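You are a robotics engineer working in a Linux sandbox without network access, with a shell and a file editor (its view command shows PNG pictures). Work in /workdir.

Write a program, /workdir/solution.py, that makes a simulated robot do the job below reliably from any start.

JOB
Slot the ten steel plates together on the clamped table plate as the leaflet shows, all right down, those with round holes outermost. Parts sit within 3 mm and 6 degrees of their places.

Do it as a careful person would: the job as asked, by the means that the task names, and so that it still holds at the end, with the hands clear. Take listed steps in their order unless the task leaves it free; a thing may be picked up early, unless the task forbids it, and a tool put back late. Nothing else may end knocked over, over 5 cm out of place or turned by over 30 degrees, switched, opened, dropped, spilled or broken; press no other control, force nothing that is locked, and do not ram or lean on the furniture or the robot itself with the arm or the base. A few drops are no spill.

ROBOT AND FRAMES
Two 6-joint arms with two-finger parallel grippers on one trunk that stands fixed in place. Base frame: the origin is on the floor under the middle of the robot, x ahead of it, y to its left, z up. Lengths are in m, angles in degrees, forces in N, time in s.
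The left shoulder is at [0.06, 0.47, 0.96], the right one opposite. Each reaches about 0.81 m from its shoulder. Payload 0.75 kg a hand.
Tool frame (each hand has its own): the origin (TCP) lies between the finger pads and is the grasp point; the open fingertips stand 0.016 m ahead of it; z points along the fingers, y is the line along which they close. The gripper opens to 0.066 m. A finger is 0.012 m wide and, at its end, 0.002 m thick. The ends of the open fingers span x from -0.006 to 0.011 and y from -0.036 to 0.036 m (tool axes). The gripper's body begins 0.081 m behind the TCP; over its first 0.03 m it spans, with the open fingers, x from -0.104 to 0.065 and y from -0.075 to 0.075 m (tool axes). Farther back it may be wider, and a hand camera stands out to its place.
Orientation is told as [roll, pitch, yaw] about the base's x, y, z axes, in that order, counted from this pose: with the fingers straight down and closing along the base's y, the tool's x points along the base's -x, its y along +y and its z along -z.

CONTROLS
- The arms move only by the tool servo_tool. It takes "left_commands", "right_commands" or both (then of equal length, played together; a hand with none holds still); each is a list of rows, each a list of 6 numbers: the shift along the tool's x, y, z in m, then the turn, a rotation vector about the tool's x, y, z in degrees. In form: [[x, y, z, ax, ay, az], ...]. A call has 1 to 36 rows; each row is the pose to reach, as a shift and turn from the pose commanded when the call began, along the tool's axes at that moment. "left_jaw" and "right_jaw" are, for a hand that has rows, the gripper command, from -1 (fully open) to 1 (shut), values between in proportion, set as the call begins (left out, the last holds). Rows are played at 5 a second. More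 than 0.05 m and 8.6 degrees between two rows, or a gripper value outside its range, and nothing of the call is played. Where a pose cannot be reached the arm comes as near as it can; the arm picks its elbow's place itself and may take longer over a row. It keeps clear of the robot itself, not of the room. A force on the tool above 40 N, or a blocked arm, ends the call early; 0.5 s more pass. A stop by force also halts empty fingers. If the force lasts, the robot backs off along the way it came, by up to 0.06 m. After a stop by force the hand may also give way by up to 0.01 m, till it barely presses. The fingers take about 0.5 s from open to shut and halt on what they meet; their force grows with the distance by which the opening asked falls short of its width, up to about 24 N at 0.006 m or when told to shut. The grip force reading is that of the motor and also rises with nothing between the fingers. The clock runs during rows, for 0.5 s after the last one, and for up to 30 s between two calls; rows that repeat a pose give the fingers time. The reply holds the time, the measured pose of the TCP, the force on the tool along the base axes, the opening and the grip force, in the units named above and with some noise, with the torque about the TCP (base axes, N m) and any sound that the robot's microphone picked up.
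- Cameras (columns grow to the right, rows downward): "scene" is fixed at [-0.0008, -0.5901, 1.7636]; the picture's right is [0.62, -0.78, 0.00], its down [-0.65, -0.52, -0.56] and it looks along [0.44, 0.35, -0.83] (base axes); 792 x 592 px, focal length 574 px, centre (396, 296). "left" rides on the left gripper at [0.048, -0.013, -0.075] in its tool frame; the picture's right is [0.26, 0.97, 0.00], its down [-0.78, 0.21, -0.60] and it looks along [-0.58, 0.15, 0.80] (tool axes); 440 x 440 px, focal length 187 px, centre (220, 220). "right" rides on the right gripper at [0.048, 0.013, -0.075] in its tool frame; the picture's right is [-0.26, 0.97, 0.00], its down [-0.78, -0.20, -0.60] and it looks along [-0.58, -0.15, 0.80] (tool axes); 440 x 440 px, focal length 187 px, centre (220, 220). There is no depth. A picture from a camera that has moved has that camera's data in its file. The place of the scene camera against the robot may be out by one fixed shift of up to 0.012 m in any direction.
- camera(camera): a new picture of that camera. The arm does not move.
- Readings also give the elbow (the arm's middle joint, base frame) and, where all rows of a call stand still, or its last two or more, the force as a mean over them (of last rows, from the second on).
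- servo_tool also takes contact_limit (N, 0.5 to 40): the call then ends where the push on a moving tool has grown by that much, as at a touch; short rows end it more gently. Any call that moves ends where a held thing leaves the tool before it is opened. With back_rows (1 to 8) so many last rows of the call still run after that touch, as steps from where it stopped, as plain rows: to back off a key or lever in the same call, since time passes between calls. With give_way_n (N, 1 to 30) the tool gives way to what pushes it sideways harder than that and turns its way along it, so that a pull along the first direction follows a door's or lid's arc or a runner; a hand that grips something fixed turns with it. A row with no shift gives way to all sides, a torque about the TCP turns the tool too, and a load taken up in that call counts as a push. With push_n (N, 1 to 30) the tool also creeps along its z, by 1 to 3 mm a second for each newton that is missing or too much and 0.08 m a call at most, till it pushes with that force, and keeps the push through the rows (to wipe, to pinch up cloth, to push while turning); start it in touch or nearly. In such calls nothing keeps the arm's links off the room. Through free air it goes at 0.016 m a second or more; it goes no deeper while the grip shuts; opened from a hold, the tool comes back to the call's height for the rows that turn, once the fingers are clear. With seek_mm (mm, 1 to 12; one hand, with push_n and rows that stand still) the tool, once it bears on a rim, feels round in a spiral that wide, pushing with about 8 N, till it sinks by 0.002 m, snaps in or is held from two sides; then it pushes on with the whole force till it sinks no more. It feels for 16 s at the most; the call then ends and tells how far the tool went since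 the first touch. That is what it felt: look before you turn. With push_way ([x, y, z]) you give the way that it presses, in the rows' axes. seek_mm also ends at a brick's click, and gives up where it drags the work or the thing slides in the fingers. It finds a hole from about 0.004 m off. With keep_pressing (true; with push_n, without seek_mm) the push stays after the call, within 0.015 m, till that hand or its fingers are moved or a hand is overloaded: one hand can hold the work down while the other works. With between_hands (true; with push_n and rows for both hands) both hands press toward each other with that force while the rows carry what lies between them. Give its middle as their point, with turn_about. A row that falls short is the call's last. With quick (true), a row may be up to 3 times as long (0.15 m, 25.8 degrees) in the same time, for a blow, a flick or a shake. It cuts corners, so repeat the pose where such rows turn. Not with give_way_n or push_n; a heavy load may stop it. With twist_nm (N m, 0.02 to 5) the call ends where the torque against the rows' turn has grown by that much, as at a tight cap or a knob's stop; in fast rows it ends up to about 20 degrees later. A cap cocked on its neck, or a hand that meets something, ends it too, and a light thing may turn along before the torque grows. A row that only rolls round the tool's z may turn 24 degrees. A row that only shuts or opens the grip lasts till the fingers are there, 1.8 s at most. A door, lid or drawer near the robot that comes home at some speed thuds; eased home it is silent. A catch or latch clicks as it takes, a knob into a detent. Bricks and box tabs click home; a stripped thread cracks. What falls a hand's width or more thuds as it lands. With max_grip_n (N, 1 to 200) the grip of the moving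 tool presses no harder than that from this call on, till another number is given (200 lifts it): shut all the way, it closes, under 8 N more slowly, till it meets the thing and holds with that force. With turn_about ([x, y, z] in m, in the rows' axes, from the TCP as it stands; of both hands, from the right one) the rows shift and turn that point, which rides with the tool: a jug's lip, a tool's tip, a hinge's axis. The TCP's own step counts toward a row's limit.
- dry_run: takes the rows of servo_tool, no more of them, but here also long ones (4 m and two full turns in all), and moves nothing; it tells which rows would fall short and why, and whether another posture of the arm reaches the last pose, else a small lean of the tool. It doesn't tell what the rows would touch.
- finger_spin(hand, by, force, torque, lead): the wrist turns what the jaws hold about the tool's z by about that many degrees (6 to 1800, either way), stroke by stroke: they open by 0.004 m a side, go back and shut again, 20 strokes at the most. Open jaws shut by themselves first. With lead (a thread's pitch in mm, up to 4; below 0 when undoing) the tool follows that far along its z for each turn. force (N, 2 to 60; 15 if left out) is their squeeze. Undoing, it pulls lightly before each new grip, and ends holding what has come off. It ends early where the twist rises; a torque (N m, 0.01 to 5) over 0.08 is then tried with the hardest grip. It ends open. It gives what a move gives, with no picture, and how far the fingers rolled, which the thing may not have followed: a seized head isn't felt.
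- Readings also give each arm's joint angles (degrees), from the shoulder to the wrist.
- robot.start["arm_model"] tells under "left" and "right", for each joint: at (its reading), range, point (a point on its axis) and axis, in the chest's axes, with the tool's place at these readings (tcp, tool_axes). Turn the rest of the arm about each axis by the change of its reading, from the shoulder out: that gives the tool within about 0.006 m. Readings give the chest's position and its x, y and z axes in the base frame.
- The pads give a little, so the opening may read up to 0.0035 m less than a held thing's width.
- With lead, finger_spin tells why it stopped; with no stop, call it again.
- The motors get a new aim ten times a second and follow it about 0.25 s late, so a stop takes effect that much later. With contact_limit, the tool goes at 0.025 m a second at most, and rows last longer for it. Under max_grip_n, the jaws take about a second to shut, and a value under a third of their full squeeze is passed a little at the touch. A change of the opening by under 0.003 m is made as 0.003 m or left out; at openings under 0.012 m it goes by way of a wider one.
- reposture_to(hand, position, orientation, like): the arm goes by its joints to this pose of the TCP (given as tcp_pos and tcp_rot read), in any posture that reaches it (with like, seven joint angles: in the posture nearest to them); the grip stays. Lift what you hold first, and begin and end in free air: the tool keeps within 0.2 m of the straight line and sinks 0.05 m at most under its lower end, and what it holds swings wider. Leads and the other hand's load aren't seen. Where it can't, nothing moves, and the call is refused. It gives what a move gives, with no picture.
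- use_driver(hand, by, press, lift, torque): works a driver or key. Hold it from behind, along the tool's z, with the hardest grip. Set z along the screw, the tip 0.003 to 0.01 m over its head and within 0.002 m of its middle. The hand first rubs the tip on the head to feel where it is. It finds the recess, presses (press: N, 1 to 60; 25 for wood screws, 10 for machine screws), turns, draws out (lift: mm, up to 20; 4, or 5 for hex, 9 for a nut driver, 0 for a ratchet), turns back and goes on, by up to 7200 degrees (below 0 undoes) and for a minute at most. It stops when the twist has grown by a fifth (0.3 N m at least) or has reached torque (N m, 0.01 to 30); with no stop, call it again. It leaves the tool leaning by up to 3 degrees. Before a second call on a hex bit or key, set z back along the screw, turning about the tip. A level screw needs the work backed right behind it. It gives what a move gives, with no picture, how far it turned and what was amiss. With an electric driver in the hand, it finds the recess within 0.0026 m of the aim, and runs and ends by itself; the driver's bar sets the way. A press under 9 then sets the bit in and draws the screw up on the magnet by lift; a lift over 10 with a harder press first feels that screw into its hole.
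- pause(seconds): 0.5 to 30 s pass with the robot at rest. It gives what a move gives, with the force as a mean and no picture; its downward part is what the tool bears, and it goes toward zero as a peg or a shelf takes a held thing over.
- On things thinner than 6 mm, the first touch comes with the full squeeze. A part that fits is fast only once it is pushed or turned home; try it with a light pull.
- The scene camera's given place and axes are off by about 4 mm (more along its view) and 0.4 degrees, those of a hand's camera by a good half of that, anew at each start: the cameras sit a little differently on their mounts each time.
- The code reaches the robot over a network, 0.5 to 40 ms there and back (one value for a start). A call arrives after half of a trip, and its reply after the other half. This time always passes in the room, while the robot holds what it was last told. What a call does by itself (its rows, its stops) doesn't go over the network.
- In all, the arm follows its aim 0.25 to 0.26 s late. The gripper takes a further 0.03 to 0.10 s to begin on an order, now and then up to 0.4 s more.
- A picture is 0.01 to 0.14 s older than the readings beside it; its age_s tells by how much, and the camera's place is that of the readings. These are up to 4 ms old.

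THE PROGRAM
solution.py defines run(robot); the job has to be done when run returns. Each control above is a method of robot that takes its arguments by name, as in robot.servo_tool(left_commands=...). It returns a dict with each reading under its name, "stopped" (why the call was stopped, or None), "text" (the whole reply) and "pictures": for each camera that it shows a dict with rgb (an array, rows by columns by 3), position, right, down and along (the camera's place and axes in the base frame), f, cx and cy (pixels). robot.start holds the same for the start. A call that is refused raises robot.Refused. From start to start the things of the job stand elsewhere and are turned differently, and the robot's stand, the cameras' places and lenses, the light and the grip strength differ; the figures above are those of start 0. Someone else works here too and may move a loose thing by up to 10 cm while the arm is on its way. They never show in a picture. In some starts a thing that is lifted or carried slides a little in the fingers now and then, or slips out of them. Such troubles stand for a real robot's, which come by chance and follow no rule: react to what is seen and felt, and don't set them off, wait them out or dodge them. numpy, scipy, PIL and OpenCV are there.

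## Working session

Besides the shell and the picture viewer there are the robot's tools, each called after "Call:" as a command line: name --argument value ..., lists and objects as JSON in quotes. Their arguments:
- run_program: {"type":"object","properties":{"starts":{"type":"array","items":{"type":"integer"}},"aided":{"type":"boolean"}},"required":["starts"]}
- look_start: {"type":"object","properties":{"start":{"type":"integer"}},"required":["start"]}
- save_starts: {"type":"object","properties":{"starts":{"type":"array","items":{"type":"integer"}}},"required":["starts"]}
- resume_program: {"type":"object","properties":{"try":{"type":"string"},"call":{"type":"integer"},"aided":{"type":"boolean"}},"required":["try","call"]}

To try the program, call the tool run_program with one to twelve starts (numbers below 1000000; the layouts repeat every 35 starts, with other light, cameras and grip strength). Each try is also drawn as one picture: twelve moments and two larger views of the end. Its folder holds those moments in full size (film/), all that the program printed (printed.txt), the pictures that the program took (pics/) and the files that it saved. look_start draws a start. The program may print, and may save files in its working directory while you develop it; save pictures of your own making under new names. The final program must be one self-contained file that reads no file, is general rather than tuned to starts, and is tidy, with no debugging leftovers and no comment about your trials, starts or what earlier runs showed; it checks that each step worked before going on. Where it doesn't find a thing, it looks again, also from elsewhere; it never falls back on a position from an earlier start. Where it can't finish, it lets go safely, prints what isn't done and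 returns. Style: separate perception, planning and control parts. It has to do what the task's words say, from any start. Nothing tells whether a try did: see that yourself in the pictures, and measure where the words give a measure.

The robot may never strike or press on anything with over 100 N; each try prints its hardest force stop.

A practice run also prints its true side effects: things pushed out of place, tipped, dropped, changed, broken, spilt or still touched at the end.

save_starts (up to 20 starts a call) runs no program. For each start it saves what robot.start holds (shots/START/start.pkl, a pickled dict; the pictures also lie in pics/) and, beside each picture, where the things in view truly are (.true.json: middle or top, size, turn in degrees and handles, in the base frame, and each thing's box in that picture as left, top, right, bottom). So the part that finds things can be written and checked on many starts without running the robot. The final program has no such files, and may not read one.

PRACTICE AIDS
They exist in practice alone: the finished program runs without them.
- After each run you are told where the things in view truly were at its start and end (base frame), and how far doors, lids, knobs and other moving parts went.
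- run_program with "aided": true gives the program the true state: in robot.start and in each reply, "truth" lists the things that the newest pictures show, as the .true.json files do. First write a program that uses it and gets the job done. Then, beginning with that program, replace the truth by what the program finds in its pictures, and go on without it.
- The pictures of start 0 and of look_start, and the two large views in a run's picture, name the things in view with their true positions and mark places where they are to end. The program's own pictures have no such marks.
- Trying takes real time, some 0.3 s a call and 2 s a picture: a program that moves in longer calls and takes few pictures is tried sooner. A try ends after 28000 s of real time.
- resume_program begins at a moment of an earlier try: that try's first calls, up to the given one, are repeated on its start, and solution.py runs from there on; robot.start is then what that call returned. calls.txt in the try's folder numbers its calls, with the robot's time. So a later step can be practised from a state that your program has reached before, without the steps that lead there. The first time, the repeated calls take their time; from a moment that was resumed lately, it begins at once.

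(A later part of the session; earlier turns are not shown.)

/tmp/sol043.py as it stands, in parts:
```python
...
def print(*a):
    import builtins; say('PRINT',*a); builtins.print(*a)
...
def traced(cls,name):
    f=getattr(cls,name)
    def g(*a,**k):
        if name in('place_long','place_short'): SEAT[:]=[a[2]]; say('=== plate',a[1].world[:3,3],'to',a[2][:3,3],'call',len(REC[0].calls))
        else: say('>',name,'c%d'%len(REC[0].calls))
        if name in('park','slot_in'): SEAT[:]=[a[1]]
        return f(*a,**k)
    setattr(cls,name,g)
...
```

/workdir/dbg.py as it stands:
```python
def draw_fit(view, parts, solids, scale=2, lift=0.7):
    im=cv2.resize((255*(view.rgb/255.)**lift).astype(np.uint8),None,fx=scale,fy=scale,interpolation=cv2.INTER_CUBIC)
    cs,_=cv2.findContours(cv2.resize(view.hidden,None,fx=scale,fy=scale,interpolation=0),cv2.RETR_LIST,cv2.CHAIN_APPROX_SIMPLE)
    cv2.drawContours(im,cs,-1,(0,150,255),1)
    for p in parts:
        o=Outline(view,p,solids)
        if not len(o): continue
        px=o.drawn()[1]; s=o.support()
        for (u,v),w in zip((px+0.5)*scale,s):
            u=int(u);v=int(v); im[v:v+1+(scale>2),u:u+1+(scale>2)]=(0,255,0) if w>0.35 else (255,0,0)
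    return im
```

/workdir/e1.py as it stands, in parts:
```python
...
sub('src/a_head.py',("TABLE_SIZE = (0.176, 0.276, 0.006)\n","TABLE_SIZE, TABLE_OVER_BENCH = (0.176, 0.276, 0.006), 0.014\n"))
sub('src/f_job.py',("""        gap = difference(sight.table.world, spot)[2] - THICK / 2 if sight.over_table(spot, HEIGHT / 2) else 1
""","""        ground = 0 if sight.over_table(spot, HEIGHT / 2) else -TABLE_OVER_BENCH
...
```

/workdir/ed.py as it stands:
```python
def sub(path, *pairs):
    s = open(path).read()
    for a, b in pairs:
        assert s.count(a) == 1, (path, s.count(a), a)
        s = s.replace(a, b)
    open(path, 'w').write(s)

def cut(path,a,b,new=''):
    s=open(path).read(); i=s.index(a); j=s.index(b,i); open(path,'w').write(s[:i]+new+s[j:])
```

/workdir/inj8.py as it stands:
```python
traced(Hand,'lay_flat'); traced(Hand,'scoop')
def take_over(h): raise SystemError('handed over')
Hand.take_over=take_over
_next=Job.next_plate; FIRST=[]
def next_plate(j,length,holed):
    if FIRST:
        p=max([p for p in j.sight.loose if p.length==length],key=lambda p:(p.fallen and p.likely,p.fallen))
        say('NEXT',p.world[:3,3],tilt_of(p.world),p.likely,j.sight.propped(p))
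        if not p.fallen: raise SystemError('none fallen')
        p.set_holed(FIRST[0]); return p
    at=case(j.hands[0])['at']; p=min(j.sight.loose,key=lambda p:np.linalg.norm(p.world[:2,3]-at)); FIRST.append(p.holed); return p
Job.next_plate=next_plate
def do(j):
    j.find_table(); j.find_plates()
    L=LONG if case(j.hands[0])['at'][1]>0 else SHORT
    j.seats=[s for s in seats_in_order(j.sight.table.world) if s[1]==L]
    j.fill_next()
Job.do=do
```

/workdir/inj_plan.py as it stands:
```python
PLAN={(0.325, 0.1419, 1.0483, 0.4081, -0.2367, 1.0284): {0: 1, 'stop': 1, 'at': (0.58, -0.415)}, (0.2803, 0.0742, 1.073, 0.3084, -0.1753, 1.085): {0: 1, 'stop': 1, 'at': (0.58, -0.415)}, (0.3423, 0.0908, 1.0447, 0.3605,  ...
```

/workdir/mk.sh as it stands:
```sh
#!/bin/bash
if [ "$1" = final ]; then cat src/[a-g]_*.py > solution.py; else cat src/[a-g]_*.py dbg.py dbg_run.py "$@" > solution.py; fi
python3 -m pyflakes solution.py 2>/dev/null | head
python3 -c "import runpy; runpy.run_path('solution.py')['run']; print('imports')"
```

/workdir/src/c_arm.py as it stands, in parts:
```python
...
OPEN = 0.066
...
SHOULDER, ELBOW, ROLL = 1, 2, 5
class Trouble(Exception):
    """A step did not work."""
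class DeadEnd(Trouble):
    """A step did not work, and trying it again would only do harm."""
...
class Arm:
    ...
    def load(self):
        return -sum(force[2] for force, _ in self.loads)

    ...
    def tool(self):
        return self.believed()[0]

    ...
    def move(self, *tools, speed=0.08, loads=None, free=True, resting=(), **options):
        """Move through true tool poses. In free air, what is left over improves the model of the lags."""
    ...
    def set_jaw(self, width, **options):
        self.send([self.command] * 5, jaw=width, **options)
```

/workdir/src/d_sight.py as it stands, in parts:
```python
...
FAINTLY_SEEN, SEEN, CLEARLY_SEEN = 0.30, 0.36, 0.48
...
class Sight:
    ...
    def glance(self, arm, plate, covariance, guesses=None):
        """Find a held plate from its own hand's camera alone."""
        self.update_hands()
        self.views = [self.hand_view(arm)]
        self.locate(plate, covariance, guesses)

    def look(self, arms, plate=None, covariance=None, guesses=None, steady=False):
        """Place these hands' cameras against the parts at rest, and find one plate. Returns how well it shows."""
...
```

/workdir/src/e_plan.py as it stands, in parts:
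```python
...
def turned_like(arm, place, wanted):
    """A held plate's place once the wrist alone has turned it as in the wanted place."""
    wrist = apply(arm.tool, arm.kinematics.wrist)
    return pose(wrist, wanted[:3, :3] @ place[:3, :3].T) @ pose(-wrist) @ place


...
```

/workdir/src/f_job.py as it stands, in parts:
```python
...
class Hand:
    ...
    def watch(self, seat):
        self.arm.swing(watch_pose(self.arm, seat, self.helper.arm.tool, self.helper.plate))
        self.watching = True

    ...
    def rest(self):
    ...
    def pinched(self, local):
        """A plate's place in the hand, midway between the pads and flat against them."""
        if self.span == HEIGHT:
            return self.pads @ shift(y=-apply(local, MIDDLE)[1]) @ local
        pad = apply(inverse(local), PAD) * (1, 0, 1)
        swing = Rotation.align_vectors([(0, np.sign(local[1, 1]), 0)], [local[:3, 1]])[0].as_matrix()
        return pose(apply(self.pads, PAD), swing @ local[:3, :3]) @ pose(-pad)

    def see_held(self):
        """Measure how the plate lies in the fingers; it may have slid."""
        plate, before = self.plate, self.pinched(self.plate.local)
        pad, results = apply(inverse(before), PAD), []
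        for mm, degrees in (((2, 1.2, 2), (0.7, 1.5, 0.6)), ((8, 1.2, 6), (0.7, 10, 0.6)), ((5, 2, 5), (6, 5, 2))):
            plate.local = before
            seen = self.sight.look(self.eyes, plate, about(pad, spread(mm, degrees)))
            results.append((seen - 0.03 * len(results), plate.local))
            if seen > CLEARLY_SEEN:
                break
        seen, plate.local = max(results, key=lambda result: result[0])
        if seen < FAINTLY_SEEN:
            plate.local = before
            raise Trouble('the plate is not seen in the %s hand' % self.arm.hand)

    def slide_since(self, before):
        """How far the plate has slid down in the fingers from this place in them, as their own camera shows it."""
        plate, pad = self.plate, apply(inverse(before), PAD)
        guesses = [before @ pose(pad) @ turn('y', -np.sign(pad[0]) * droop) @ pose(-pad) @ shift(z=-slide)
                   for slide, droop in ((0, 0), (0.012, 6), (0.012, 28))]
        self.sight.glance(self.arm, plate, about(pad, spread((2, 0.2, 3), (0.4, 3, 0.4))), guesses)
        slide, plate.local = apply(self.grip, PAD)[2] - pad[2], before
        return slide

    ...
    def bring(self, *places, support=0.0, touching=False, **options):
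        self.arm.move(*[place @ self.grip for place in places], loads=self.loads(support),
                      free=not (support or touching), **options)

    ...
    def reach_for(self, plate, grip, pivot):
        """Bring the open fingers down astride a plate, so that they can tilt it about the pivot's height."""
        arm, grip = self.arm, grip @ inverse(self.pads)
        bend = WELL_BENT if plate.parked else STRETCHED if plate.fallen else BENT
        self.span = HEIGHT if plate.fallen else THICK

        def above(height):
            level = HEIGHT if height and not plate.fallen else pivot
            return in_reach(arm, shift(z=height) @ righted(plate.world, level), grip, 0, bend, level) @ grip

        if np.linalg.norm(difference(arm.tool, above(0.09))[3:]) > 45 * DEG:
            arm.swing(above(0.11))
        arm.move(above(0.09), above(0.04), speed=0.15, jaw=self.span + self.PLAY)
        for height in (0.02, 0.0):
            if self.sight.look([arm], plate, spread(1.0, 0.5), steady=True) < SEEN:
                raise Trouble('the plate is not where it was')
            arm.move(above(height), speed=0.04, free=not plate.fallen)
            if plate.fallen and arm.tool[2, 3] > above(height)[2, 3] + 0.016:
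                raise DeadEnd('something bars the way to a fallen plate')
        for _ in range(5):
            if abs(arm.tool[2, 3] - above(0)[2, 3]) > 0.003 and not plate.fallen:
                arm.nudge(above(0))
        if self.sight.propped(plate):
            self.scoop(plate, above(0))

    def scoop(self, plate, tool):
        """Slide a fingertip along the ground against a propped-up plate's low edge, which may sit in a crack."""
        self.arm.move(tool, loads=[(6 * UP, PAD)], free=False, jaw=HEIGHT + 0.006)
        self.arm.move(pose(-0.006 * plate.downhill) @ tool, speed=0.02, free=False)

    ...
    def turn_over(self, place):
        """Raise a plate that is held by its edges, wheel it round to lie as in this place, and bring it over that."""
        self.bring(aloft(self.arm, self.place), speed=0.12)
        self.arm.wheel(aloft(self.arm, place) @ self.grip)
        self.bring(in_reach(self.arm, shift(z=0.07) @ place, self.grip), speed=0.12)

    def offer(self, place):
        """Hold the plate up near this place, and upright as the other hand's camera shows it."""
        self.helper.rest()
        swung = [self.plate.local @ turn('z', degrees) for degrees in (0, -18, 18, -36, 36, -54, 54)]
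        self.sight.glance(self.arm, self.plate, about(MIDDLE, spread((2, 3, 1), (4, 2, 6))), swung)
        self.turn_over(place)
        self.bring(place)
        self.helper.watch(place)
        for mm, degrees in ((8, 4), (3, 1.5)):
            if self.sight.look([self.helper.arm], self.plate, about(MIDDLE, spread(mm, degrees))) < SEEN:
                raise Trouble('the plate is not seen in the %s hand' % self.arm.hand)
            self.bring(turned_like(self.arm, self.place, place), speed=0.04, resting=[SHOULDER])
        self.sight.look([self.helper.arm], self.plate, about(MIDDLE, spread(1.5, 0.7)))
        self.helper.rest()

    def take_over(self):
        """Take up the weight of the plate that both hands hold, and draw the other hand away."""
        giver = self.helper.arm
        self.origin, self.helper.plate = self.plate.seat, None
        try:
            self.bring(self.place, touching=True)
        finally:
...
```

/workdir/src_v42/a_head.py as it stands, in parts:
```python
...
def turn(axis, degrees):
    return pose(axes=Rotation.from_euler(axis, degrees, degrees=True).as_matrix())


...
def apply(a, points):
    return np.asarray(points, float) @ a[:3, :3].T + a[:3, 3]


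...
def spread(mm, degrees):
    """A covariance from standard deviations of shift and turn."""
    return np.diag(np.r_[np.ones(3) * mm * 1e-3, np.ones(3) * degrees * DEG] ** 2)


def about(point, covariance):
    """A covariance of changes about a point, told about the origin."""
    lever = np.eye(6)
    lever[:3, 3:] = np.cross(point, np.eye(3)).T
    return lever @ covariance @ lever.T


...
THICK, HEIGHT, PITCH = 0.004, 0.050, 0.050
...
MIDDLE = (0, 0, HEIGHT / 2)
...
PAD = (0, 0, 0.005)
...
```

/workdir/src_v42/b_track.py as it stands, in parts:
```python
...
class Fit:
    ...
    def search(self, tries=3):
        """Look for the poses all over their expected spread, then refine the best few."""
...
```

```bash
cd /workdir && for f in runs/0[4-7]*/log.txt; do awk -v f=$f '/^> offer/{o=1;n=0} o&&/plate moved/{n++; if(n<=2) print f, n, substr($0,1,170); if(n==2)o=0}' $f; done | sed 's/off \[[^]]*\]//; s/tabs .*ERR/ERR/' | cut -c1-170 | tail -70; sed -n 185,205p src/a_head.py
```

```text
runs/041_start17/log.txt 1       plate moved [-16.9   4.6  17.7  -2.3   2.   -0.4] sup [0.71]  ERR [-0.3 -0.4 -0.3] ya
runs/041_start17/log.txt 2       plate moved [ 0.1 -0.2 -0.5 -0.1 -0.2 -0.1] sup [0.76]  ERR [-0.6 -1.  -0.1] yaw -0.1 t
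runs/041_start2/log.txt 1       plate moved [-13.1  -6.8 -10.1   1.7   1.6  -1.9] sup [0.73]  ERR [-1.2  0.5  0.4] yaw 
runs/041_start2/log.txt 2       plate moved [-0.1 -0.2 -0.4  0.   0.2 -0.1] sup [0.69]  ERR [-0.8  1.1 -0.4] yaw -0.1 t
runs/041_start2/log.txt 1       plate moved [-12.5  -5.6 -11.2   1.8   1.1  -1.9] sup [0.72]  ERR [-0.6  0.   0.1] yaw 
runs/041_start2/log.txt 2       plate moved [ 0.2 -0.1 -0.7  0.3  0.3 -0.1] sup [0.68]  ERR [-1.  -0.3 -0.5] yaw -0.4 t
runs/041_start4/log.txt 1       plate moved [ -0.4   3.4 -11.7   2.6  -0.2   2.9] sup [0.74]  ERR [-1.4  0.2  1.1] yaw 
runs/041_start4/log.txt 2       plate moved [ 0.1 -0.  -0.5 -0.4  0.2 -0. ] sup [0.68]  ERR [-1.3 -0.3  0.4] yaw -0.1 t
runs/041_start4/log.txt 1       plate moved [ 17.1  -5.7 -12.7   3.6  -2.9   2.8] sup [0.65]  ERR [-2.6 -1.2  3.8] yaw
runs/041_start4/log.txt 2       plate moved [ 1.1 -0.1 -0.8 -0.  -0.4  0.7] sup [0.59]  ERR [-3.1 -1.4  1.8] yaw -0.2 t
runs/042_start1/log.txt 1       plate moved [ 9.8 12.1 -4.7  3.5  0.6  2.5] sup [0.62]  ERR [-1.  -0.7  0.8] yaw -0.3
runs/042_start1/log.txt 2       plate moved [-0.3 -0.  -0.2  0.2  0.4 -0.1] sup [0.59]  ERR [-0.8 -0.4  0.3] yaw -0.1 t
runs/042_start2/log.txt 1       plate moved [-15.2  -5.3 -12.2   2.1   1.7  -1.7] sup [0.74]  ERR [ 0.  -0.5 -0.4] yaw 
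runs/042_start2/log.txt 2       plate moved [ 0.7  0.  -0.3  0.   0.4 -0.2] sup [0.74]  ERR [-0.7  0.6 -0.8] yaw -0.4 t
runs/042_start2/log.txt 1       plate moved [ 0.1  1.3 -0.7  0.8 -0.  -0.3] sup [0.81]  ERR [-1.1  0.4  1. ] yaw -0.0 t
runs/042_start2/log.txt 2       plate moved [-0.5 -0.1  0.1 -0.  -0.1 -0. ] sup [0.8]  ERR [-1.4 -0.7  0.4] yaw 0.0 til
runs/043_start1/log.txt 1       plate moved [ 6.6 10.4 -7.6  3.5  1.4  1.9] sup [0.74]  ERR [-1.1 -0.1 -0.1] yaw 0.6 ti
runs/043_start1/log.txt 2       plate moved [-0.2 -0.1 -0.1 -0.3  0.2 -0.2] sup [0.73]  ERR [-0.6  0.  -0.4] yaw -0.3 t
runs/043_start5/log.txt 1       plate moved [10.6 -8.7 -2.5 -1.4  0.2  1.6] sup [0.61]  ERR [-0.5 -0.1  0.7] yaw -0.2
runs/043_start5/log.txt 2       plate moved [-1.1  0.6 -0.4  0.1 -0.6  0.1] sup [0.64]  ERR [-0.6 -1.7  0.2] yaw 0.3 
runs/044_start13/log.txt 1       plate moved [-11.3  18.9   0.5   8.6   1.   -1.6] sup [0.52]  ERR [-6.   0.7  0.2] yaw 
runs/044_start13/log.txt 2       plate moved [-0.6 -1.3  0.5 -0.2  0.4 -0.5] sup [0.42]  ERR [-5.  -0.  -1.5] yaw 0.4 ti
runs/044_start22/log.txt 1       plate moved [ 9.4 -5.9 -0.8  1.9  0.7 -1.6] sup [0.71]  ERR [-0.4 -0.2  0.3] yaw -0.2 t
runs/044_start22/log.txt 2       plate moved [-1.  -0.7 -1.  -0.1 -0.1 -0.2] sup [0.67]  ERR [-1.  -0.8 -0.2] yaw 0.3 ti
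runs/044_start27/log.txt 1       plate moved [-1.8 -6.7  5.5 -3.5 -1.7 -7.4] sup [0.59]  ERR [-0.9 -0.9 -0. ] yaw 0.5 ti
runs/044_start27/log.txt 1       plate moved [-0.4 -8.9  6.5 -3.9 -1.8 -4. ] sup [0.72]  ERR [-0.6  0.4 -0.8] yaw 0.4 ti
runs/044_start27/log.txt 2       plate moved [-0.2 -0.1  0.3  0.3 -0.   0.1] sup [0.74]  ERR [-0.5 -0.4  0.2] yaw -0.4 til
runs/044_start27/log.txt 1       plate moved [ 8.2 -7.4  0.8 -0.4 -0.7  2. ] sup [0.71]  ERR [-0.3  0.9 -0.9] yaw -0.9 t
runs/044_start27/log.txt 2       plate moved [-0.7  0.1  0.7 -0.1 -0.3  0.4] sup [0.74]  ERR [ 0.3  0.2 -0.5] yaw -0.3 t
runs/044_start5/log.txt 1       plate moved [10.4 -9.  -2.8 -1.7  0.2  1.5] sup [0.62]  ERR [-0.4 -0.8  0.2] yaw -0.1 
runs/044_start5/log.txt 2       plate moved [-1.   0.4 -0.1  0.3 -0.4  0. ] sup [0.66]  ERR [-0.8 -1.7  0.5] yaw 0.3 ti
runs/044_start7/log.txt 1       plate moved [-1.8  1.1 -7.7  0.1 -0.1 -1.3] sup [0.7]  ERR [-1.7 -0.4  0.9] yaw -0.1 ti
runs/044_start7/log.txt 2       plate moved [-1.1  0.1 -0.2  0.  -0.  -0.1] sup [0.61]  ERR [-1.1 -0.9 -0. ] yaw 0.2 ti
runs/045_start118/log.txt 1       plate moved [-5.4  5.   2.2  2.3  0.7 -2.5] sup [0.69]  ERR [-0.5 -0.3  1.3] yaw -0.2 t
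runs/045_start118/log.txt 2       plate moved [ 0.6 -0.4  0.6 -0.5 -0.1  0.2] sup [0.64]  ERR [-0.7 -0.8  2. ] yaw 0.2 ti
runs/046_start10/log.txt 1       plate moved [ 6.3  0.3 -3.5 -0.7  1.6 -0.9] sup [0.66]  ERR [-1.8 -1.2  1.8] yaw 0.1 ti
runs/046_start10/log.txt 2       plate moved [-0.2  0.3  0.2  0.   0.1 -0.2] sup [0.71]  ERR [-2.6 -0.5  2.3] yaw -0.2 t
runs/046_start13/log.txt 1       plate moved [ 0.   0.1 -0.6 -0.3 -0.   0. ] sup [0.55]  ERR [0.9 0.7 1.4] yaw 0.1 tilt 1.
runs/046_start13/log.txt 2       plate moved [-0.  -0.1 -0.3 -0.  -0.  -0. ] sup [0.54]  ERR [1.  0.7 1.1] yaw 0.1 tilt 1.
runs/046_start25/log.txt 1       plate moved [-18.3   1.9  16.1   0.9  -1.8   0.2] sup [0.67]  ERR [ 0.  -0.6 -0.2] yaw -0
runs/046_start25/log.txt 2       plate moved [-1.5  0.3 -0.8  0.1 -0.   0. ] sup [0.7]  ERR [-0.3 -0.7 -0.1] yaw 0.4 tilt 
runs/055_start2/log.txt 1       plate moved [-0.7 -0.5  1.1  1.2  0.  -0.4] sup [0.79]  ERR [-0.9  0.2  1.3] yaw -0.5 t
runs/055_start2/log.txt 2       plate moved [-0.6  0.5 -0.3 -0.1 -0.3  0.1] sup [0.74]  ERR [-1.8 -0.   0.8] yaw 0.2 ti
runs/056_start1/log.txt 1       plate moved [ 5.2 -1.   0.5 -0.3  3.   0.8] sup [0.15]  ERR [ 11.2 -15.9  17.6] yaw -36.8 tilt 3.2/5
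runs/056_start1/log.txt 1       plate moved [ 5.7 -0.6 -0.1 -1.2 -0.2  3.1] sup [0.19]  ERR [13.3 -6.7 18.6] yaw -29.0 tilt 0.7/2
runs/056_start1/log.txt 1       plate moved [-11.6  11.3 -17.7   3.1   7.6  12.3] sup [0.41]  ERR [ 7.5  1.1 -1.7] yaw -6.4 tilt 8.0/3
runs/056_start1/log.txt 2       plate moved [ 0.5  1.  -0.6 -0.4 -0.2  0.9] sup [0.4]  ERR [11.4 -1.1 -2. ] yaw -8.0 tilt 0.9/8
runs/056_start2/log.txt 1       plate moved [14.3 -5.5 12.5  1.9 -1.4 -1.3] sup [0.7]  ERR [ 0.4 -1.2 -1. ] yaw 0.6 tilt 2.9/3
runs/056_start2/log.txt 2       plate moved [-1.   0.3  0.2 -0.1 -0.1  0. ] sup [0.73]  ERR [ 0.   0.2 -0.2] yaw -0.1 tilt 0.4/0
runs/056_start9/log.txt 1       plate moved [ 3.3 -6.7 11.4 -3.   1.5  0.1] sup [0.65]  ERR [-3.3 -1.   3. ] yaw 0.5 ti
runs/056_start9/log.txt 2       plate moved [ 0.1  0.2 -0.3 -0.3 -0.   0.7] sup [0.62]  ERR [-2.9 -0.4  2.7] yaw 1.0 ti
runs/057_start1/log.txt 1       plate moved [ -7.  -14.  -18.7  -4.9   1.9  -1.9] sup [0.68]  ERR [-0.7  0.3 -0.2] yaw 0.2 tilt 4.7/5
runs/057_start1/log.txt 2       plate moved [-1.   0.7  0.1 -0.1  0.1  0.2] sup [0.65]  ERR [-0.7  0.4 -0.4] yaw 0.2 tilt 0.1/0
runs/057_start9/log.txt 1       plate moved [  4.2 -12.1   8.5  -0.8   1.7   0.1] sup [0.59]  ERR [ 0.9 -0.3 -1.1] yaw 
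runs/057_start9/log.txt 2       plate moved [ 0.4  0.  -0.5 -0.4  0.1  0.3] sup [0.58]  ERR [ 1.3 -0.9 -0.9] yaw 0.5 ti
runs/065_start229/log.txt 1       plate moved [ 18.6 -15.6   1.5  -3.9  -2.2  -6.2] sup [0.58]  ERR [-1.7 -1.6 -3.5] yaw 1.1 tilt 4.1/1
runs/065_start229/log.txt 2       plate moved [-1.6 -0.3  2.8 -0.  -0.2 -0.7] sup [0.52]  ERR [-2.1 -0.3 -3.2] yaw 0.3 tilt 0.5/3
runs/070_start229/log.txt 1       plate moved [ 16.9 -12.7   3.9  -0.8  -1.6  -5. ] sup [0.42]  ERR [-3.1 -0.2 -0.8] yaw 0.0 tilt 1.9/1
runs/070_start229/log.txt 2       plate moved [ 0.4 -1.1 -0.8 -0.  -0.2 -0. ] sup [0.63]  ERR [-1.6 -1.5 -3.5] yaw -0.1 tilt 0.5/1
runs/071_start229/log.txt 1       plate moved [ 17.4 -14.2   2.9  -0.4  -1.9  -4.9] sup [0.65]  ERR [-2.1 -2.  -1.6] yaw 0.2 tilt 1.5/1
runs/071_start229/log.txt 2       plate moved [-1.5  0.8  0.9 -0.  -0.2 -0.1] sup [0.6]  ERR [-2.2 -0.6 -2.1] yaw 0.9 tilt 0.3/1
runs/076_start13/log.txt 1       plate moved [27.8 -5.7 21.1 -1.1 -1.  -0.6] sup [0.33]  ERR [-7.3  8.5  2.9] yaw -1.9 tilt 1.5/1
runs/076_start13/log.txt 1       plate moved [-0.   0.7 -1.4 -0.1 -0.3  0.2] sup [0.36]  ERR [ -72.7 -116.4  -26.1] yaw 1.6 tilt 78.4/0
runs/076_start13/log.txt 2       plate moved [ 0.2  0.6 -1.3 -0.1 -0.6  0.2] sup [0.37]  ERR [ -72.  -116.3  -26.5] yaw 0.8 tilt 77.8/0
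runs/076_start22/log.txt 1       plate moved [10.  -6.9 -6.6  1.3  0.7 -1. ] sup [0.72]  ERR [-1.7 -0.7  0.3] yaw -0.3 t
runs/076_start22/log.txt 2       plate moved [ 0.  -0.4 -0.3 -0.  -0.3  0.2] sup [0.73]  ERR [-1.6 -0.7  0.3] yaw 0.5 ti
runs/076_start5/log.txt 1       plate moved [ 0.8  2.5  5.8  1.4 -1.9  0.3] sup [0.74]  ERR [-0.5 -0.6 -0.4] yaw 0.7 tilt 2.7/2
runs/076_start5/log.txt 2       plate moved [-0.3  0.7  0.3 -0.3 -0.3  0. ] sup [0.76]  ERR [-0.9  0.2 -0.7] yaw 0.1 tilt 0.6/0
runs/076_start9/log.txt 1       plate moved [ 7.2 -9.2  2.5 -0.3  1.2 -0.6] sup [0.57]  ERR [-3.6 -0.3  2.4] yaw -1.3 t
runs/076_start9/log.txt 2       plate moved [ 0.2 -0.8  0.  -1.1 -0.3  0.9] sup [0.63]  ERR [-2.5 -0.2  1.9] yaw 0.3 ti
PLATE_SHAPES = {(length, holed): plate_shape(length, holed) for length in (LONG, SHORT) for holed in (False, True)}
TABLE_SHAPE = table_shape()

# The gripper in its tool frame, as convex pieces. A finger: z, its span in x, its span outward.
FINGER = np.vstack([box(x, d, (z,)) for z, x, d in (
    (0.017, (-0.005, 0.006), (0.000, 0.003)), (-0.022, (-0.018, 0.019), (0.003, 0.018)),
    (-0.046, (-0.028, 0.029), (0.005, 0.026)), (-0.058, (-0.028, 0.024), (0.006, 0.026)),
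    (-0.080, (-0.020, 0.018), (0.007, 0.026)))])
PAD = (0, 0, 0.005)
GRIPPER_BODY = [box((-0.022, 0.022), (-0.075, 0.075), (-0.102, -0.078)),
                box((-0.038, 0.030), (-0.030, 0.030), (-0.200, -0.080)),
                box((-0.110, -0.030), (-0.023, 0.023), (-0.140, -0.095)),
                box((0.020, 0.066), (-0.024, 0.024), (-0.096, -0.072))]


def fingers(width):
    return [(FINGER + (0, width / 2, 0)) * (1, side, 1) for side in (-1, 1)]
```

```bash
cd /workdir && python3 - <<'EOF'
from ed import *
f='src/f_job.py'
cut(f,'    def see_held(self):','    def slide_since(','''    def see_within(self, spreads, centre, eyes, least):
        """Find the held plate within ever wider spreads about a point of it, until it shows clearly."""
        plate, before, results = self.plate, self.plate.local, []
        for mm, degrees in spreads:
            plate.local = before
            seen = self.sight.look(eyes, plate, about(centre, spread(mm, degrees)))
            results.append((seen - 0.03 * len(results), plate.local))
            if seen > CLEARLY_SEEN:
                break
        seen, plate.local = max(results, key=lambda result: result[0])
        if seen < least:
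            plate.local = before
            raise Trouble('the plate is not seen in the %s hand' % self.arm.hand)

    def see_held(self):
        """Measure how the plate lies in the fingers; it may have slid."""
        self.plate.local = self.pinched(self.plate.local)
        spreads = [((2, 1.2, 2), (0.7, 1.5, 0.6)), ((8, 1.2, 6), (0.7, 10, 0.6)), ((5, 2, 5), (6, 5, 2))]
        self.see_within(spreads, apply(self.grip, PAD), self.eyes, FAINTLY_SEEN)

''')
cut(f,'    def offer(self, place):','    def take_over(','''    def offer(self, place):
        """Hold the plate up near this place, and upright as the other hand's camera shows it."""
        plate, eyes = self.plate, [self.helper.arm]
        self.helper.rest()
        swung = [plate.local @ turn('z', degrees) for degrees in (0, -18, 18, -36, 36, -54, 54)]
        self.sight.glance(self.arm, plate, about(MIDDLE, spread((2, 3, 1), (4, 2, 6))), swung)
        in_fingers = plate.local
        self.turn_over(place)
        self.bring(place)
        self.helper.watch(place)
        try:
            for spreads in ([(10, 4), (20, 5)], [(3, 1.5), (8, 3)]):
                self.see_within(spreads, MIDDLE, eyes, SEEN)
                self.bring(turned_like(self.arm, self.place, place), speed=0.04, resting=[SHOULDER])
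            self.sight.look(eyes, plate, about(MIDDLE, spread(1.5, 0.7)))
            self.helper.rest()
        except Trouble:
            plate.local = in_fingers
            raise

''')
sub(f,('''            if plate.fallen and arm.tool[2, 3] > above(height)[2, 3] + 0.016:
                raise DeadEnd('something bars the way to a fallen plate')
''','''            if plate.fallen and self.barred_from(above(height)):
                self.slip_past(above(0.05), above(0.012), above(height))
'''),
('''    def scoop(self, plate, tool):
''','''    def barred_from(self, tool):
        return self.arm.tool[2, 3] > tool[2, 3] + 0.014

    def slip_past(self, high, low, tool):
        """Get past something that stands close beside a fallen plate: go low with the fingers half shut, then open."""
        self.arm.move(high, speed=0.04, free=False)
        self.arm.set_jaw(OPEN / 2)
        self.arm.move(low, speed=0.03, free=False)
        if not self.barred_from(low):
            self.arm.set_jaw(HEIGHT + self.PLAY)
            self.arm.move(tool, speed=0.03, free=False)
        if self.arm.width < HEIGHT or self.barred_from(tool):
            raise DeadEnd('something bars the way to a fallen plate')

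    def scoop(self, plate, tool):
'''))
EOF
for f in runs/0[4-7]*/log.txt; do awk -v f=$f '/^> (pick_up|haul|lay_flat)/{o=1;n=0} o&&/ go /{n++; if(n==2||n==3) printf "%s %d %s\n", f, n, substr($0,1,120); if(n==3)o=0}' $f; done | sed 's/q \[[^]]*\]//' | awk '{print}' | python3 -c "
import sys,re
for l in sys.stdin:
    v=re.search(r'\[(.*?)\]',l).group(1).split()
    if float(v[2])>7: print(l.strip())
"
cat >> inj8.py <<'EOF'
traced(Hand,'slip_past')
EOF
./mk.sh inj_plan.py inj7.py inj8.py
```

```text
runs/040_start2/log.txt 3    go r [ 0.6 -0.2  8.4  0.3 -0.2 -0.1]  F [-6.9, -6.6, 10.3] w 0.0661
runs/041_start4/log.txt 3    go l [ 0.9 -0.5  8.1 -0.2  0.2  0.3]  F [-3.1, 3.3, 10.0] w 0.0654
runs/043_start25/log.txt 2    go r [ 7.5  0.7 24.4 -0.  -2.4 -0.4]  F [-20.3, 0.5, 26.4] w 0.0654
runs/043_start25/log.txt 2    go r [ 6.8 -0.6 24.7 -0.1 -2.1 -0.7]  F [-19.2, -0.8, 26.5] w 0.0655
runs/043_start25/log.txt 2    go r [ 9.6 -0.3 24.3 -0.1 -2.2 -0.7]  F [-1.8, 0.4, 29.4] w 0.0653
runs/043_start25/log.txt 2    go r [ 9.  -0.9 24.6 -0.1 -2.2 -0.6]  F [-0.2, 0.5, 33.0] w 0.0652
runs/043_start25/log.txt 2    go r [ 9.9 -0.  24.2 -0.  -2.2 -0.7]  F [0.0, 1.1, 35.3] w 0.0654
runs/044_start13/log.txt 3    go l [ 4.1 -0.4 10.6 -0.2 -0.7 -0. ]  F [16.6, -5.1, -0.7] w 0.0659
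runs/044_start27/log.txt 3    go r [ 0.   2.1  8.2  0.4 -0.3  0.5]  F [16.4, 13.2, -0.4] w 0.0659
runs/044_start7/log.txt 3    go l [ 1.2  0.5  9.1 -0.  -0.1 -0.1]  F [-10.1, 6.3, 23.5] w 0.066
runs/044_start7/log.txt 3    go l [ 2.   0.5  9.1  0.  -0.1 -0.6]  F [-2.4, 2.1, 25.2] w 0.066
runs/046_start13/log.txt 3    go l [ 1.3 -0.6  9.5 -0.1 -0.3 -0.3]  F [-1.5, 2.8, 15.4] w 0.0659
runs/046_start22/log.txt 3    go l [ 1.2 -2.3  7.9 -0.4 -0.9  0. ]  F [20.5, -9.2, -1.4] w 0.066
runs/053_start215/log.txt 3    go l [-1.4  0.8  7.8  0.1 -0.  -0.2]  F [6.3, -4.1, 16.8] w 0.066
runs/053_start215/log.txt 3    go l [ 3.3 -1.  14.6 -0.4 -0.8 -0.3]  F [15.7, -8.8, 2.2] w 0.066
runs/056_start1/log.txt 3    go r [-2.1 -1.1  8.4 -0.3  0.5  0.9]  F [-17.1, -11.5, 25.9] w 0.0631
runs/056_start9/log.txt 3    go l [-0.  -0.1 11.4  0.2  0.1  1. ]  F [-20.2, 12.4, 24.7] w 0.0637
runs/066_start229/log.txt 2    go r [ 1.9  0.7  7.4  0.2 -0.5 -0.6]  F [-13.1, 1.7, 8.7] w 0.0653
runs/066_start229/log.txt 3    go r [ 4.   5.2  7.3  0.1 -0.9  0.4]  F [-4.2, 2.6, 8.1] w 0.0652
runs/068_start229/log.txt 2    go r [ 1.6  0.2  7.7  0.3 -0.7 -0.4]  F [-13.2, 1.7, 9.7] w 0.0653
runs/068_start229/log.txt 3    go r [ 3.9  5.   8.6  0.2 -1.1  0.3]  F [-5.3, 1.7, 8.7] w 0.0651
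runs/071_start229/log.txt 2    go r [ 2.2  0.   7.2  0.1 -0.6 -0.5]  F [-13.5, 2.3, 8.8] w 0.0653
runs/073_start229/log.txt 2    go r [ 2.8  0.2  7.3  0.1 -0.8 -0.4]  F [-13.3, 1.3, 8.2] w 0.0655
runs/076_start7/log.txt 2    go r [ 4.3 -2.5 15.  -0.4 -1.2 -0.3]  F [-17.6, -0.4, 17.5] w 0.066
runs/076_start7/log.txt 3    go r [10.7 -2.4 35.1 -0.4 -3.  -0.2]  F [-22.2, -0.7, 31.0] w 0.066
imports
```

```bash
cd /workdir && sed -i 's/tool\[2, 3\] + 0.014/tool[2, 3] + 0.016/' src/f_job.py && cat plan.py && grep -n "INJECT\|=== plate" runs/043_start25/log.txt | head; ls shots | tr '\n' ' '; python3 - <<'EOF'
import json,glob
for n in range(35):
    for f in glob.glob('/workdir/shots/%d/pics/*scene*.true.json'%n):
        d=json.load(open(f)); T=d if isinstance(d,list) else d.get('things',[])
        tray=[t for t in T if 'tray' in t['name']]; sh=[t for t in T if 'short' in t['name'] and 'centre' in t]
        if tray and sh:
            t=tray[0]; print(n,{k:t[k] for k in t if k in('centre','size','yaw')},min(s['centre'][1] for s in sh))
EOF
```

```text
import pickle,sys
P=eval(sys.argv[1]); out={}
for n,c in P.items():
    s=pickle.load(open('shots/%d/start.pkl'%n,'rb')); out[tuple(s['left_tcp_pos'])+tuple(s['right_tcp_pos'])]=c
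open('inj_plan.py','w').write('PLAN=%r\n'%out); print(out)
21:=== plate [0.66 0.32 0.72] to [0.61 0.01 0.72] call 23
80:=== plate [0.51 0.32 0.72] to [0.56 0.01 0.72] call 74
148:=== plate [0.61 0.32 0.72] to [0.66 0.01 0.72] call 131
236:=== plate [0.56 0.32 0.72] to [0.51 0.01 0.72] call 206
286:=== plate [ 0.58 -0.41  0.72] to [ 0.58 -0.06  0.72] call 247
300:INJECT topple 4 1
337:=== plate [ 0.58 -0.43  0.71] to [ 0.58 -0.06  0.72] call 294
394:=== plate [ 0.58 -0.43  0.71] to [ 0.58 -0.06  0.72] call 331
449:=== plate [ 0.58 -0.43  0.71] to [ 0.58 -0.06  0.72] call 368
504:=== plate [ 0.58 -0.43  0.71] to [ 0.58 -0.06  0.72] call 405
0 1 10 11 12 13 14 15 16 17 18 19 2 20 21 22 23 24 25 26 27 28 29 3 30 31 32 33 34 35 36 4 5 6 7 70 8 9 0 {'centre': [0.6, -0.625, 0.757], 'size': [0.26, 0.3, 0.035], 'yaw': -90.0} -0.415
1 {'centre': [0.6, -0.625, 0.757], 'size': [0.26, 0.3, 0.035], 'yaw': -90.0} -0.415
3 {'centre': [0.48, 0.67, 0.752], 'size': [0.1, 0.12, 0.025], 'yaw': -90.0} -0.415
5 {'centre': [0.6, -0.625, 0.757], 'size': [0.26, 0.3, 0.035], 'yaw': -90.0} -0.415
6 {'centre': [0.6, -0.625, 0.757], 'size': [0.26, 0.3, 0.035], 'yaw': -90.0} -0.415
9 {'centre': [0.6, -0.625, 0.757], 'size': [0.26, 0.3, 0.035], 'yaw': -90.0} -0.415
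10 {'centre': [0.6, -0.625, 0.757], 'size': [0.26, 0.3, 0.035], 'yaw': -90.0} -0.415
16 {'centre': [0.6, -0.625, 0.757], 'size': [0.26, 0.3, 0.035], 'yaw': -90.0} -0.415
17 {'centre': [0.6, -0.625, 0.757], 'size': [0.26, 0.3, 0.035], 'yaw': -90.0} -0.415
24 {'centre': [0.6, -0.625, 0.757], 'size': [0.26, 0.3, 0.035], 'yaw': -90.0} -0.415
25 {'centre': [0.6, -0.625, 0.757], 'size': [0.26, 0.3, 0.035], 'yaw': -90.0} -0.415
26 {'centre': [0.48, 0.67, 0.752], 'size': [0.1, 0.12, 0.025], 'yaw': -90.0} -0.415
27 {'centre': [0.6, -0.625, 0.757], 'size': [0.26, 0.3, 0.035], 'yaw': -90.0} -0.415
28 {'centre': [0.6, -0.625, 0.757], 'size': [0.26, 0.3, 0.035], 'yaw': -90.0} -0.415
32 {'centre': [0.6, -0.625, 0.757], 'size': [0.26, 0.3, 0.035], 'yaw': -90.0} -0.415
```

```bash
cd /workdir && python3 plan.py "{n:{0:1,'stop':1,'at':(0.58,-0.415)} for n in (7,13,25,1,10,17)}" >/dev/null && ./mk.sh inj_plan.py inj7.py inj8.py
```

```text
imports
```

Call:
run_program --starts '[7,13,25,1,10,17]' --aided true

```text
start 7: the program ran to its end; ended at 344 s after 104 calls; force stops 0; side effects: slot short is still touched; picture: runs/077_start7/film.png
truly, at the start (base frame, m): long holed plate middle [0.606, 0.31, 0.77], turned -90.0 degrees; long plain rib middle [0.502, 0.31, 0.77], turned -90.0 degrees; long plain rib middle [0.658, 0.31, 0.77], turned -90.0 degrees; long holed plate middle [0.554, 0.31, 0.77], turned -90.0 degrees; short holed plate middle [0.58, -0.277, 0.773], turned 0.0 degrees; short plain rib middle [0.58, -0.185, 0.773], turned 0.0 degrees; short plain rib middle [0.58, -0.231, 0.773], turned 0.0 degrees; short plain rib middle [0.58, -0.323, 0.773], turned 0.0 degrees; short plain rib middle [0.58, -0.415, 0.773], turned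 0.0 degrees; short holed plate middle [0.58, -0.369, 0.773], turned 0.0 degrees
truly, at the end (base frame, m): long holed plate middle [0.606, 0.31, 0.77], turned -90.0 degrees; long plain rib middle [0.502, 0.31, 0.77], turned -90.0 degrees; long plain rib middle [0.658, 0.31, 0.77], turned -90.0 degrees; long holed plate middle [0.554, 0.31, 0.77], turned -90.0 degrees; short holed plate middle [0.58, -0.277, 0.773], turned 0.0 degrees; short plain rib middle [0.58, -0.185, 0.773], turned 0.0 degrees; short plain rib middle [0.58, -0.231, 0.773], turned 0.0 degrees; short plain rib middle [0.58, -0.323, 0.773], turned 0.0 degrees; short plain rib middle [0.494, 0.005, 0.916], turned 178.0 degrees; short holed plate middle [0.58, -0.369, 0.773], turned 0.0 degrees; table top leaflet middle [0.805, -0.085, 0.873], turned -88.0 degrees
Looking again, since injected drop
SystemError('handed over')

start 13: the program ran to its end; ended at 1156 s after 331 calls; force stops 0; side effects: none; picture: runs/077_start13/film.png
truly, at the start (base frame, m): long holed plate middle [0.606, 0.31, 0.77], turned -90.0 degrees; long plain rib middle [0.502, 0.31, 0.77], turned -90.0 degrees; long plain rib middle [0.658, 0.31, 0.77], turned -90.0 degrees; long holed plate middle [0.554, 0.31, 0.77], turned -90.0 degrees; short holed plate middle [0.58, -0.277, 0.773], turned 0.0 degrees; short plain rib middle [0.58, -0.185, 0.773], turned 0.0 degrees; short plain rib middle [0.58, -0.231, 0.773], turned 0.0 degrees; short plain rib middle [0.58, -0.323, 0.773], turned 0.0 degrees; short plain rib middle [0.58, -0.415, 0.773], turned 0.0 degrees; short holed plate middle [0.58, -0.369, 0.773], turned 0.0 degrees
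truly, at the end (base frame, m): long holed plate middle [0.606, 0.31, 0.77], turned -90.0 degrees; long plain rib middle [0.502, 0.31, 0.77], turned -90.0 degrees; long plain rib middle [0.658, 0.31, 0.77], turned -90.0 degrees; long holed plate middle [0.554, 0.31, 0.77], turned -90.0 degrees; short holed plate middle [0.58, -0.277, 0.773], turned 0.0 degrees; short plain rib middle [0.58, -0.185, 0.773], turned 0.0 degrees; short plain rib middle [0.58, -0.231, 0.773], turned 0.0 degrees; short plain rib middle [0.58, -0.323, 0.773], turned 0.0 degrees; short plain rib middle [0.586, -0.452, 0.75], turned 0.0 degrees; short holed plate middle [0.58, -0.369, 0.773], turned 0.0 degrees
Looking again, since injected drop
Looking again, since the right arm was stopped: stopped in row 3 (right hand): the held thing left the tool; the commanded pose is now the measured one
Looking again, since the right arm was stopped: stopped in row 3 (right hand): the held thing left the tool; the commanded pose is now the measured one
Looking again, since the right arm was stopped: stopped in row 3 (right hand): the held thing left the tool; the commanded pose is now the measured one
Looking again, since the right hand did not get hold of the plate
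Giving up, since the right arm was stopped: stopped in row 3 (right hand): the held thing left the tool; the commanded pose is now the measured one
Not done: 10 plates are not slotted in, and 0 are not right down.

start 25: the program ran to its end; ended at 1280 s after 412 calls; force stops 0; side effects: none; picture: runs/077_start25/film.png
truly, at the start (base frame, m): long holed plate middle [0.606, 0.31, 0.77], turned -90.0 degrees; long plain rib middle [0.502, 0.31, 0.77], turned -90.0 degrees; long plain rib middle [0.658, 0.31, 0.77], turned -90.0 degrees; long holed plate middle [0.554, 0.31, 0.77], turned -90.0 degrees; short holed plate middle [0.58, -0.277, 0.773], turned 0.0 degrees; short plain rib middle [0.58, -0.185, 0.773], turned 0.0 degrees; short plain rib middle [0.58, -0.231, 0.773], turned 0.0 degrees; short plain rib middle [0.58, -0.323, 0.773], turned 0.0 degrees; short plain rib middle [0.58, -0.415, 0.773], turned 0.0 degrees; short holed plate middle [0.58, -0.369, 0.773], turned 0.0 degrees; green tray middle [0.6, -0.625, 0.757], turned -90.0 degrees
truly, at the end (base frame, m): long holed plate middle [0.606, 0.31, 0.77], turned -90.0 degrees; long plain rib middle [0.502, 0.31, 0.77], turned -90.0 degrees; long plain rib middle [0.658, 0.31, 0.77], turned -90.0 degrees; long holed plate middle [0.554, 0.31, 0.77], turned -90.0 degrees; short holed plate middle [0.58, -0.277, 0.773], turned 0.0 degrees; short plain rib middle [0.58, -0.185, 0.773], turned 0.0 degrees; short plain rib middle [0.58, -0.231, 0.773], turned 0.0 degrees; short plain rib middle [0.58, -0.323, 0.773], turned 0.0 degrees; short plain rib middle [0.592, -0.452, 0.75], turned 0.0 degrees; short holed plate middle [0.58, -0.369, 0.773], turned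 0.0 degrees
Looking again, since injected drop
Looking again, since the right arm was stopped: stopped in row 4 (right hand): the held thing left the tool; the commanded pose is now the measured one
Looking again, since the right arm was stopped: stopped in row 4 (right hand): the held thing left the tool; the commanded pose is now the measured one
Looking again, since the right arm was stopped: stopped in row 4 (right hand): the held thing left the tool; the commanded pose is now the measured one
Looking again, since the right arm was stopped: stopped in row 3 (right hand): the held thing left the tool; the commanded pose is now the measured one
Giving up, since the right arm was stopped: stopped in row 4 (right hand): the held thing left the tool; the commanded pose is now the measured one
Not done: 10 plates are not slotted in, and 0 are not right down.

start 1: the program ran to its end; ended at 806 s after 233 calls; force stops 0; side effects: none; picture: runs/077_start1/film.png
truly, at the start (base frame, m): long holed plate middle [0.606, 0.31, 0.77], turned -90.0 degrees; long plain rib middle [0.502, 0.31, 0.77], turned -90.0 degrees; long plain rib middle [0.658, 0.31, 0.77], turned -90.0 degrees; long holed plate middle [0.554, 0.31, 0.77], turned -90.0 degrees; short holed plate middle [0.58, -0.277, 0.773], turned 0.0 degrees; short plain rib middle [0.58, -0.185, 0.773], turned 0.0 degrees; short plain rib middle [0.58, -0.231, 0.773], turned 0.0 degrees; short plain rib middle [0.58, -0.323, 0.773], turned 0.0 degrees; short plain rib middle [0.58, -0.415, 0.773], turned 0.0 degrees; short holed plate middle [0.58, -0.369, 0.773], turned 0.0 degrees; green tray middle [0.6, -0.625, 0.757], turned -90.0 degrees
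truly, at the end (base frame, m): long holed plate middle [0.606, 0.31, 0.77], turned -90.0 degrees; long plain rib middle [0.502, 0.31, 0.77], turned -90.0 degrees; long plain rib middle [0.658, 0.31, 0.77], turned -90.0 degrees; long holed plate middle [0.554, 0.31, 0.77], turned -90.0 degrees; short holed plate middle [0.58, -0.277, 0.773], turned 0.0 degrees; short plain rib middle [0.58, -0.185, 0.773], turned 0.0 degrees; short plain rib middle [0.58, -0.231, 0.773], turned 0.0 degrees; short plain rib middle [0.58, -0.323, 0.773], turned 0.0 degrees; short plain rib middle [0.592, -0.454, 0.742], turned 0.0 degrees; short holed plate middle [0.58, -0.369, 0.773], turned 0.0 degrees; green tray middle [0.613, -0.609, 0.757], turned -90.0 degrees
Looking again, since injected drop
Looking again, since the right hand did not get hold of the plate
Looking again, since the right hand did not get hold of the plate
Looking again, since the right hand did not get hold of the plate
Looking again, since the right hand did not get hold of the plate
Giving up, since the right hand did not get hold of the plate
Not done: 10 plates are not slotted in, and 0 are not right down.

start 10: the program ran to its end; ended at 273 s after 69 calls; force stops 0; side effects: none; picture: runs/077_start10/film.png
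truly, at the start (base frame, m): long holed plate middle [0.606, 0.31, 0.77], turned -90.0 degrees; long plain rib middle [0.502, 0.31, 0.77], turned -90.0 degrees; long plain rib middle [0.658, 0.31, 0.77], turned -90.0 degrees; long holed plate middle [0.554, 0.31, 0.77], turned -90.0 degrees; short holed plate middle [0.58, -0.277, 0.773], turned 0.0 degrees; short plain rib middle [0.58, -0.185, 0.773], turned 0.0 degrees; short plain rib middle [0.58, -0.231, 0.773], turned 0.0 degrees; short plain rib middle [0.58, -0.323, 0.773], turned 0.0 degrees; short plain rib middle [0.58, -0.415, 0.773], turned 0.0 degrees; short holed plate middle [0.58, -0.369, 0.773], turned 0.0 degrees; green tray middle [0.6, -0.625, 0.757], turned -90.0 degrees
truly, at the end (base frame, m): long holed plate middle [0.606, 0.31, 0.77], turned -90.0 degrees; long plain rib middle [0.502, 0.31, 0.77], turned -90.0 degrees; long plain rib middle [0.658, 0.31, 0.77], turned -90.0 degrees; long holed plate middle [0.554, 0.31, 0.77], turned -90.0 degrees; short holed plate middle [0.58, -0.277, 0.773], turned 0.0 degrees; short plain rib middle [0.58, -0.185, 0.773], turned 0.0 degrees; short plain rib middle [0.58, -0.231, 0.773], turned 0.0 degrees; short plain rib middle [0.58, -0.323, 0.773], turned 0.0 degrees; short plain rib middle [0.585, -0.452, 0.75], turned 0.0 degrees; short holed plate middle [0.58, -0.369, 0.773], turned 0.0 degrees
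Looking again, since injected drop
SystemError('none fallen')

start 17: the program ran to its end; ended at 267 s after 68 calls; force stops 0; side effects: none; picture: runs/077_start17/film.png
truly, at the start (base frame, m): long holed plate middle [0.606, 0.31, 0.77], turned -90.0 degrees; long plain rib middle [0.502, 0.31, 0.77], turned -90.0 degrees; long plain rib middle [0.658, 0.31, 0.77], turned -90.0 degrees; long holed plate middle [0.554, 0.31, 0.77], turned -90.0 degrees; short holed plate middle [0.58, -0.277, 0.773], turned 0.0 degrees; short plain rib middle [0.58, -0.185, 0.773], turned 0.0 degrees; short plain rib middle [0.58, -0.231, 0.773], turned 0.0 degrees; short plain rib middle [0.58, -0.323, 0.773], turned 0.0 degrees; short plain rib middle [0.58, -0.415, 0.773], turned 0.0 degrees; short holed plate middle [0.58, -0.369, 0.773], turned 0.0 degrees; green tray middle [0.6, -0.625, 0.757], turned -90.0 degrees
truly, at the end (base frame, m): long holed plate middle [0.606, 0.31, 0.77], turned -90.0 degrees; long plain rib middle [0.502, 0.31, 0.77], turned -90.0 degrees; long plain rib middle [0.658, 0.31, 0.77], turned -90.0 degrees; long holed plate middle [0.554, 0.31, 0.77], turned -90.0 degrees; short holed plate middle [0.58, -0.277, 0.773], turned 0.0 degrees; short plain rib middle [0.58, -0.185, 0.773], turned 0.0 degrees; short plain rib middle [0.58, -0.231, 0.773], turned 0.0 degrees; short plain rib middle [0.58, -0.323, 0.773], turned 0.0 degrees; short plain rib middle [0.587, -0.463, 0.742], turned 2.0 degrees; short holed plate middle [0.58, -0.369, 0.773], turned 0.0 degrees; red tray middle [0.48, 0.67, 0.752], turned -90.0 degrees
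Looking again, since injected drop
SystemError('none fallen')
```

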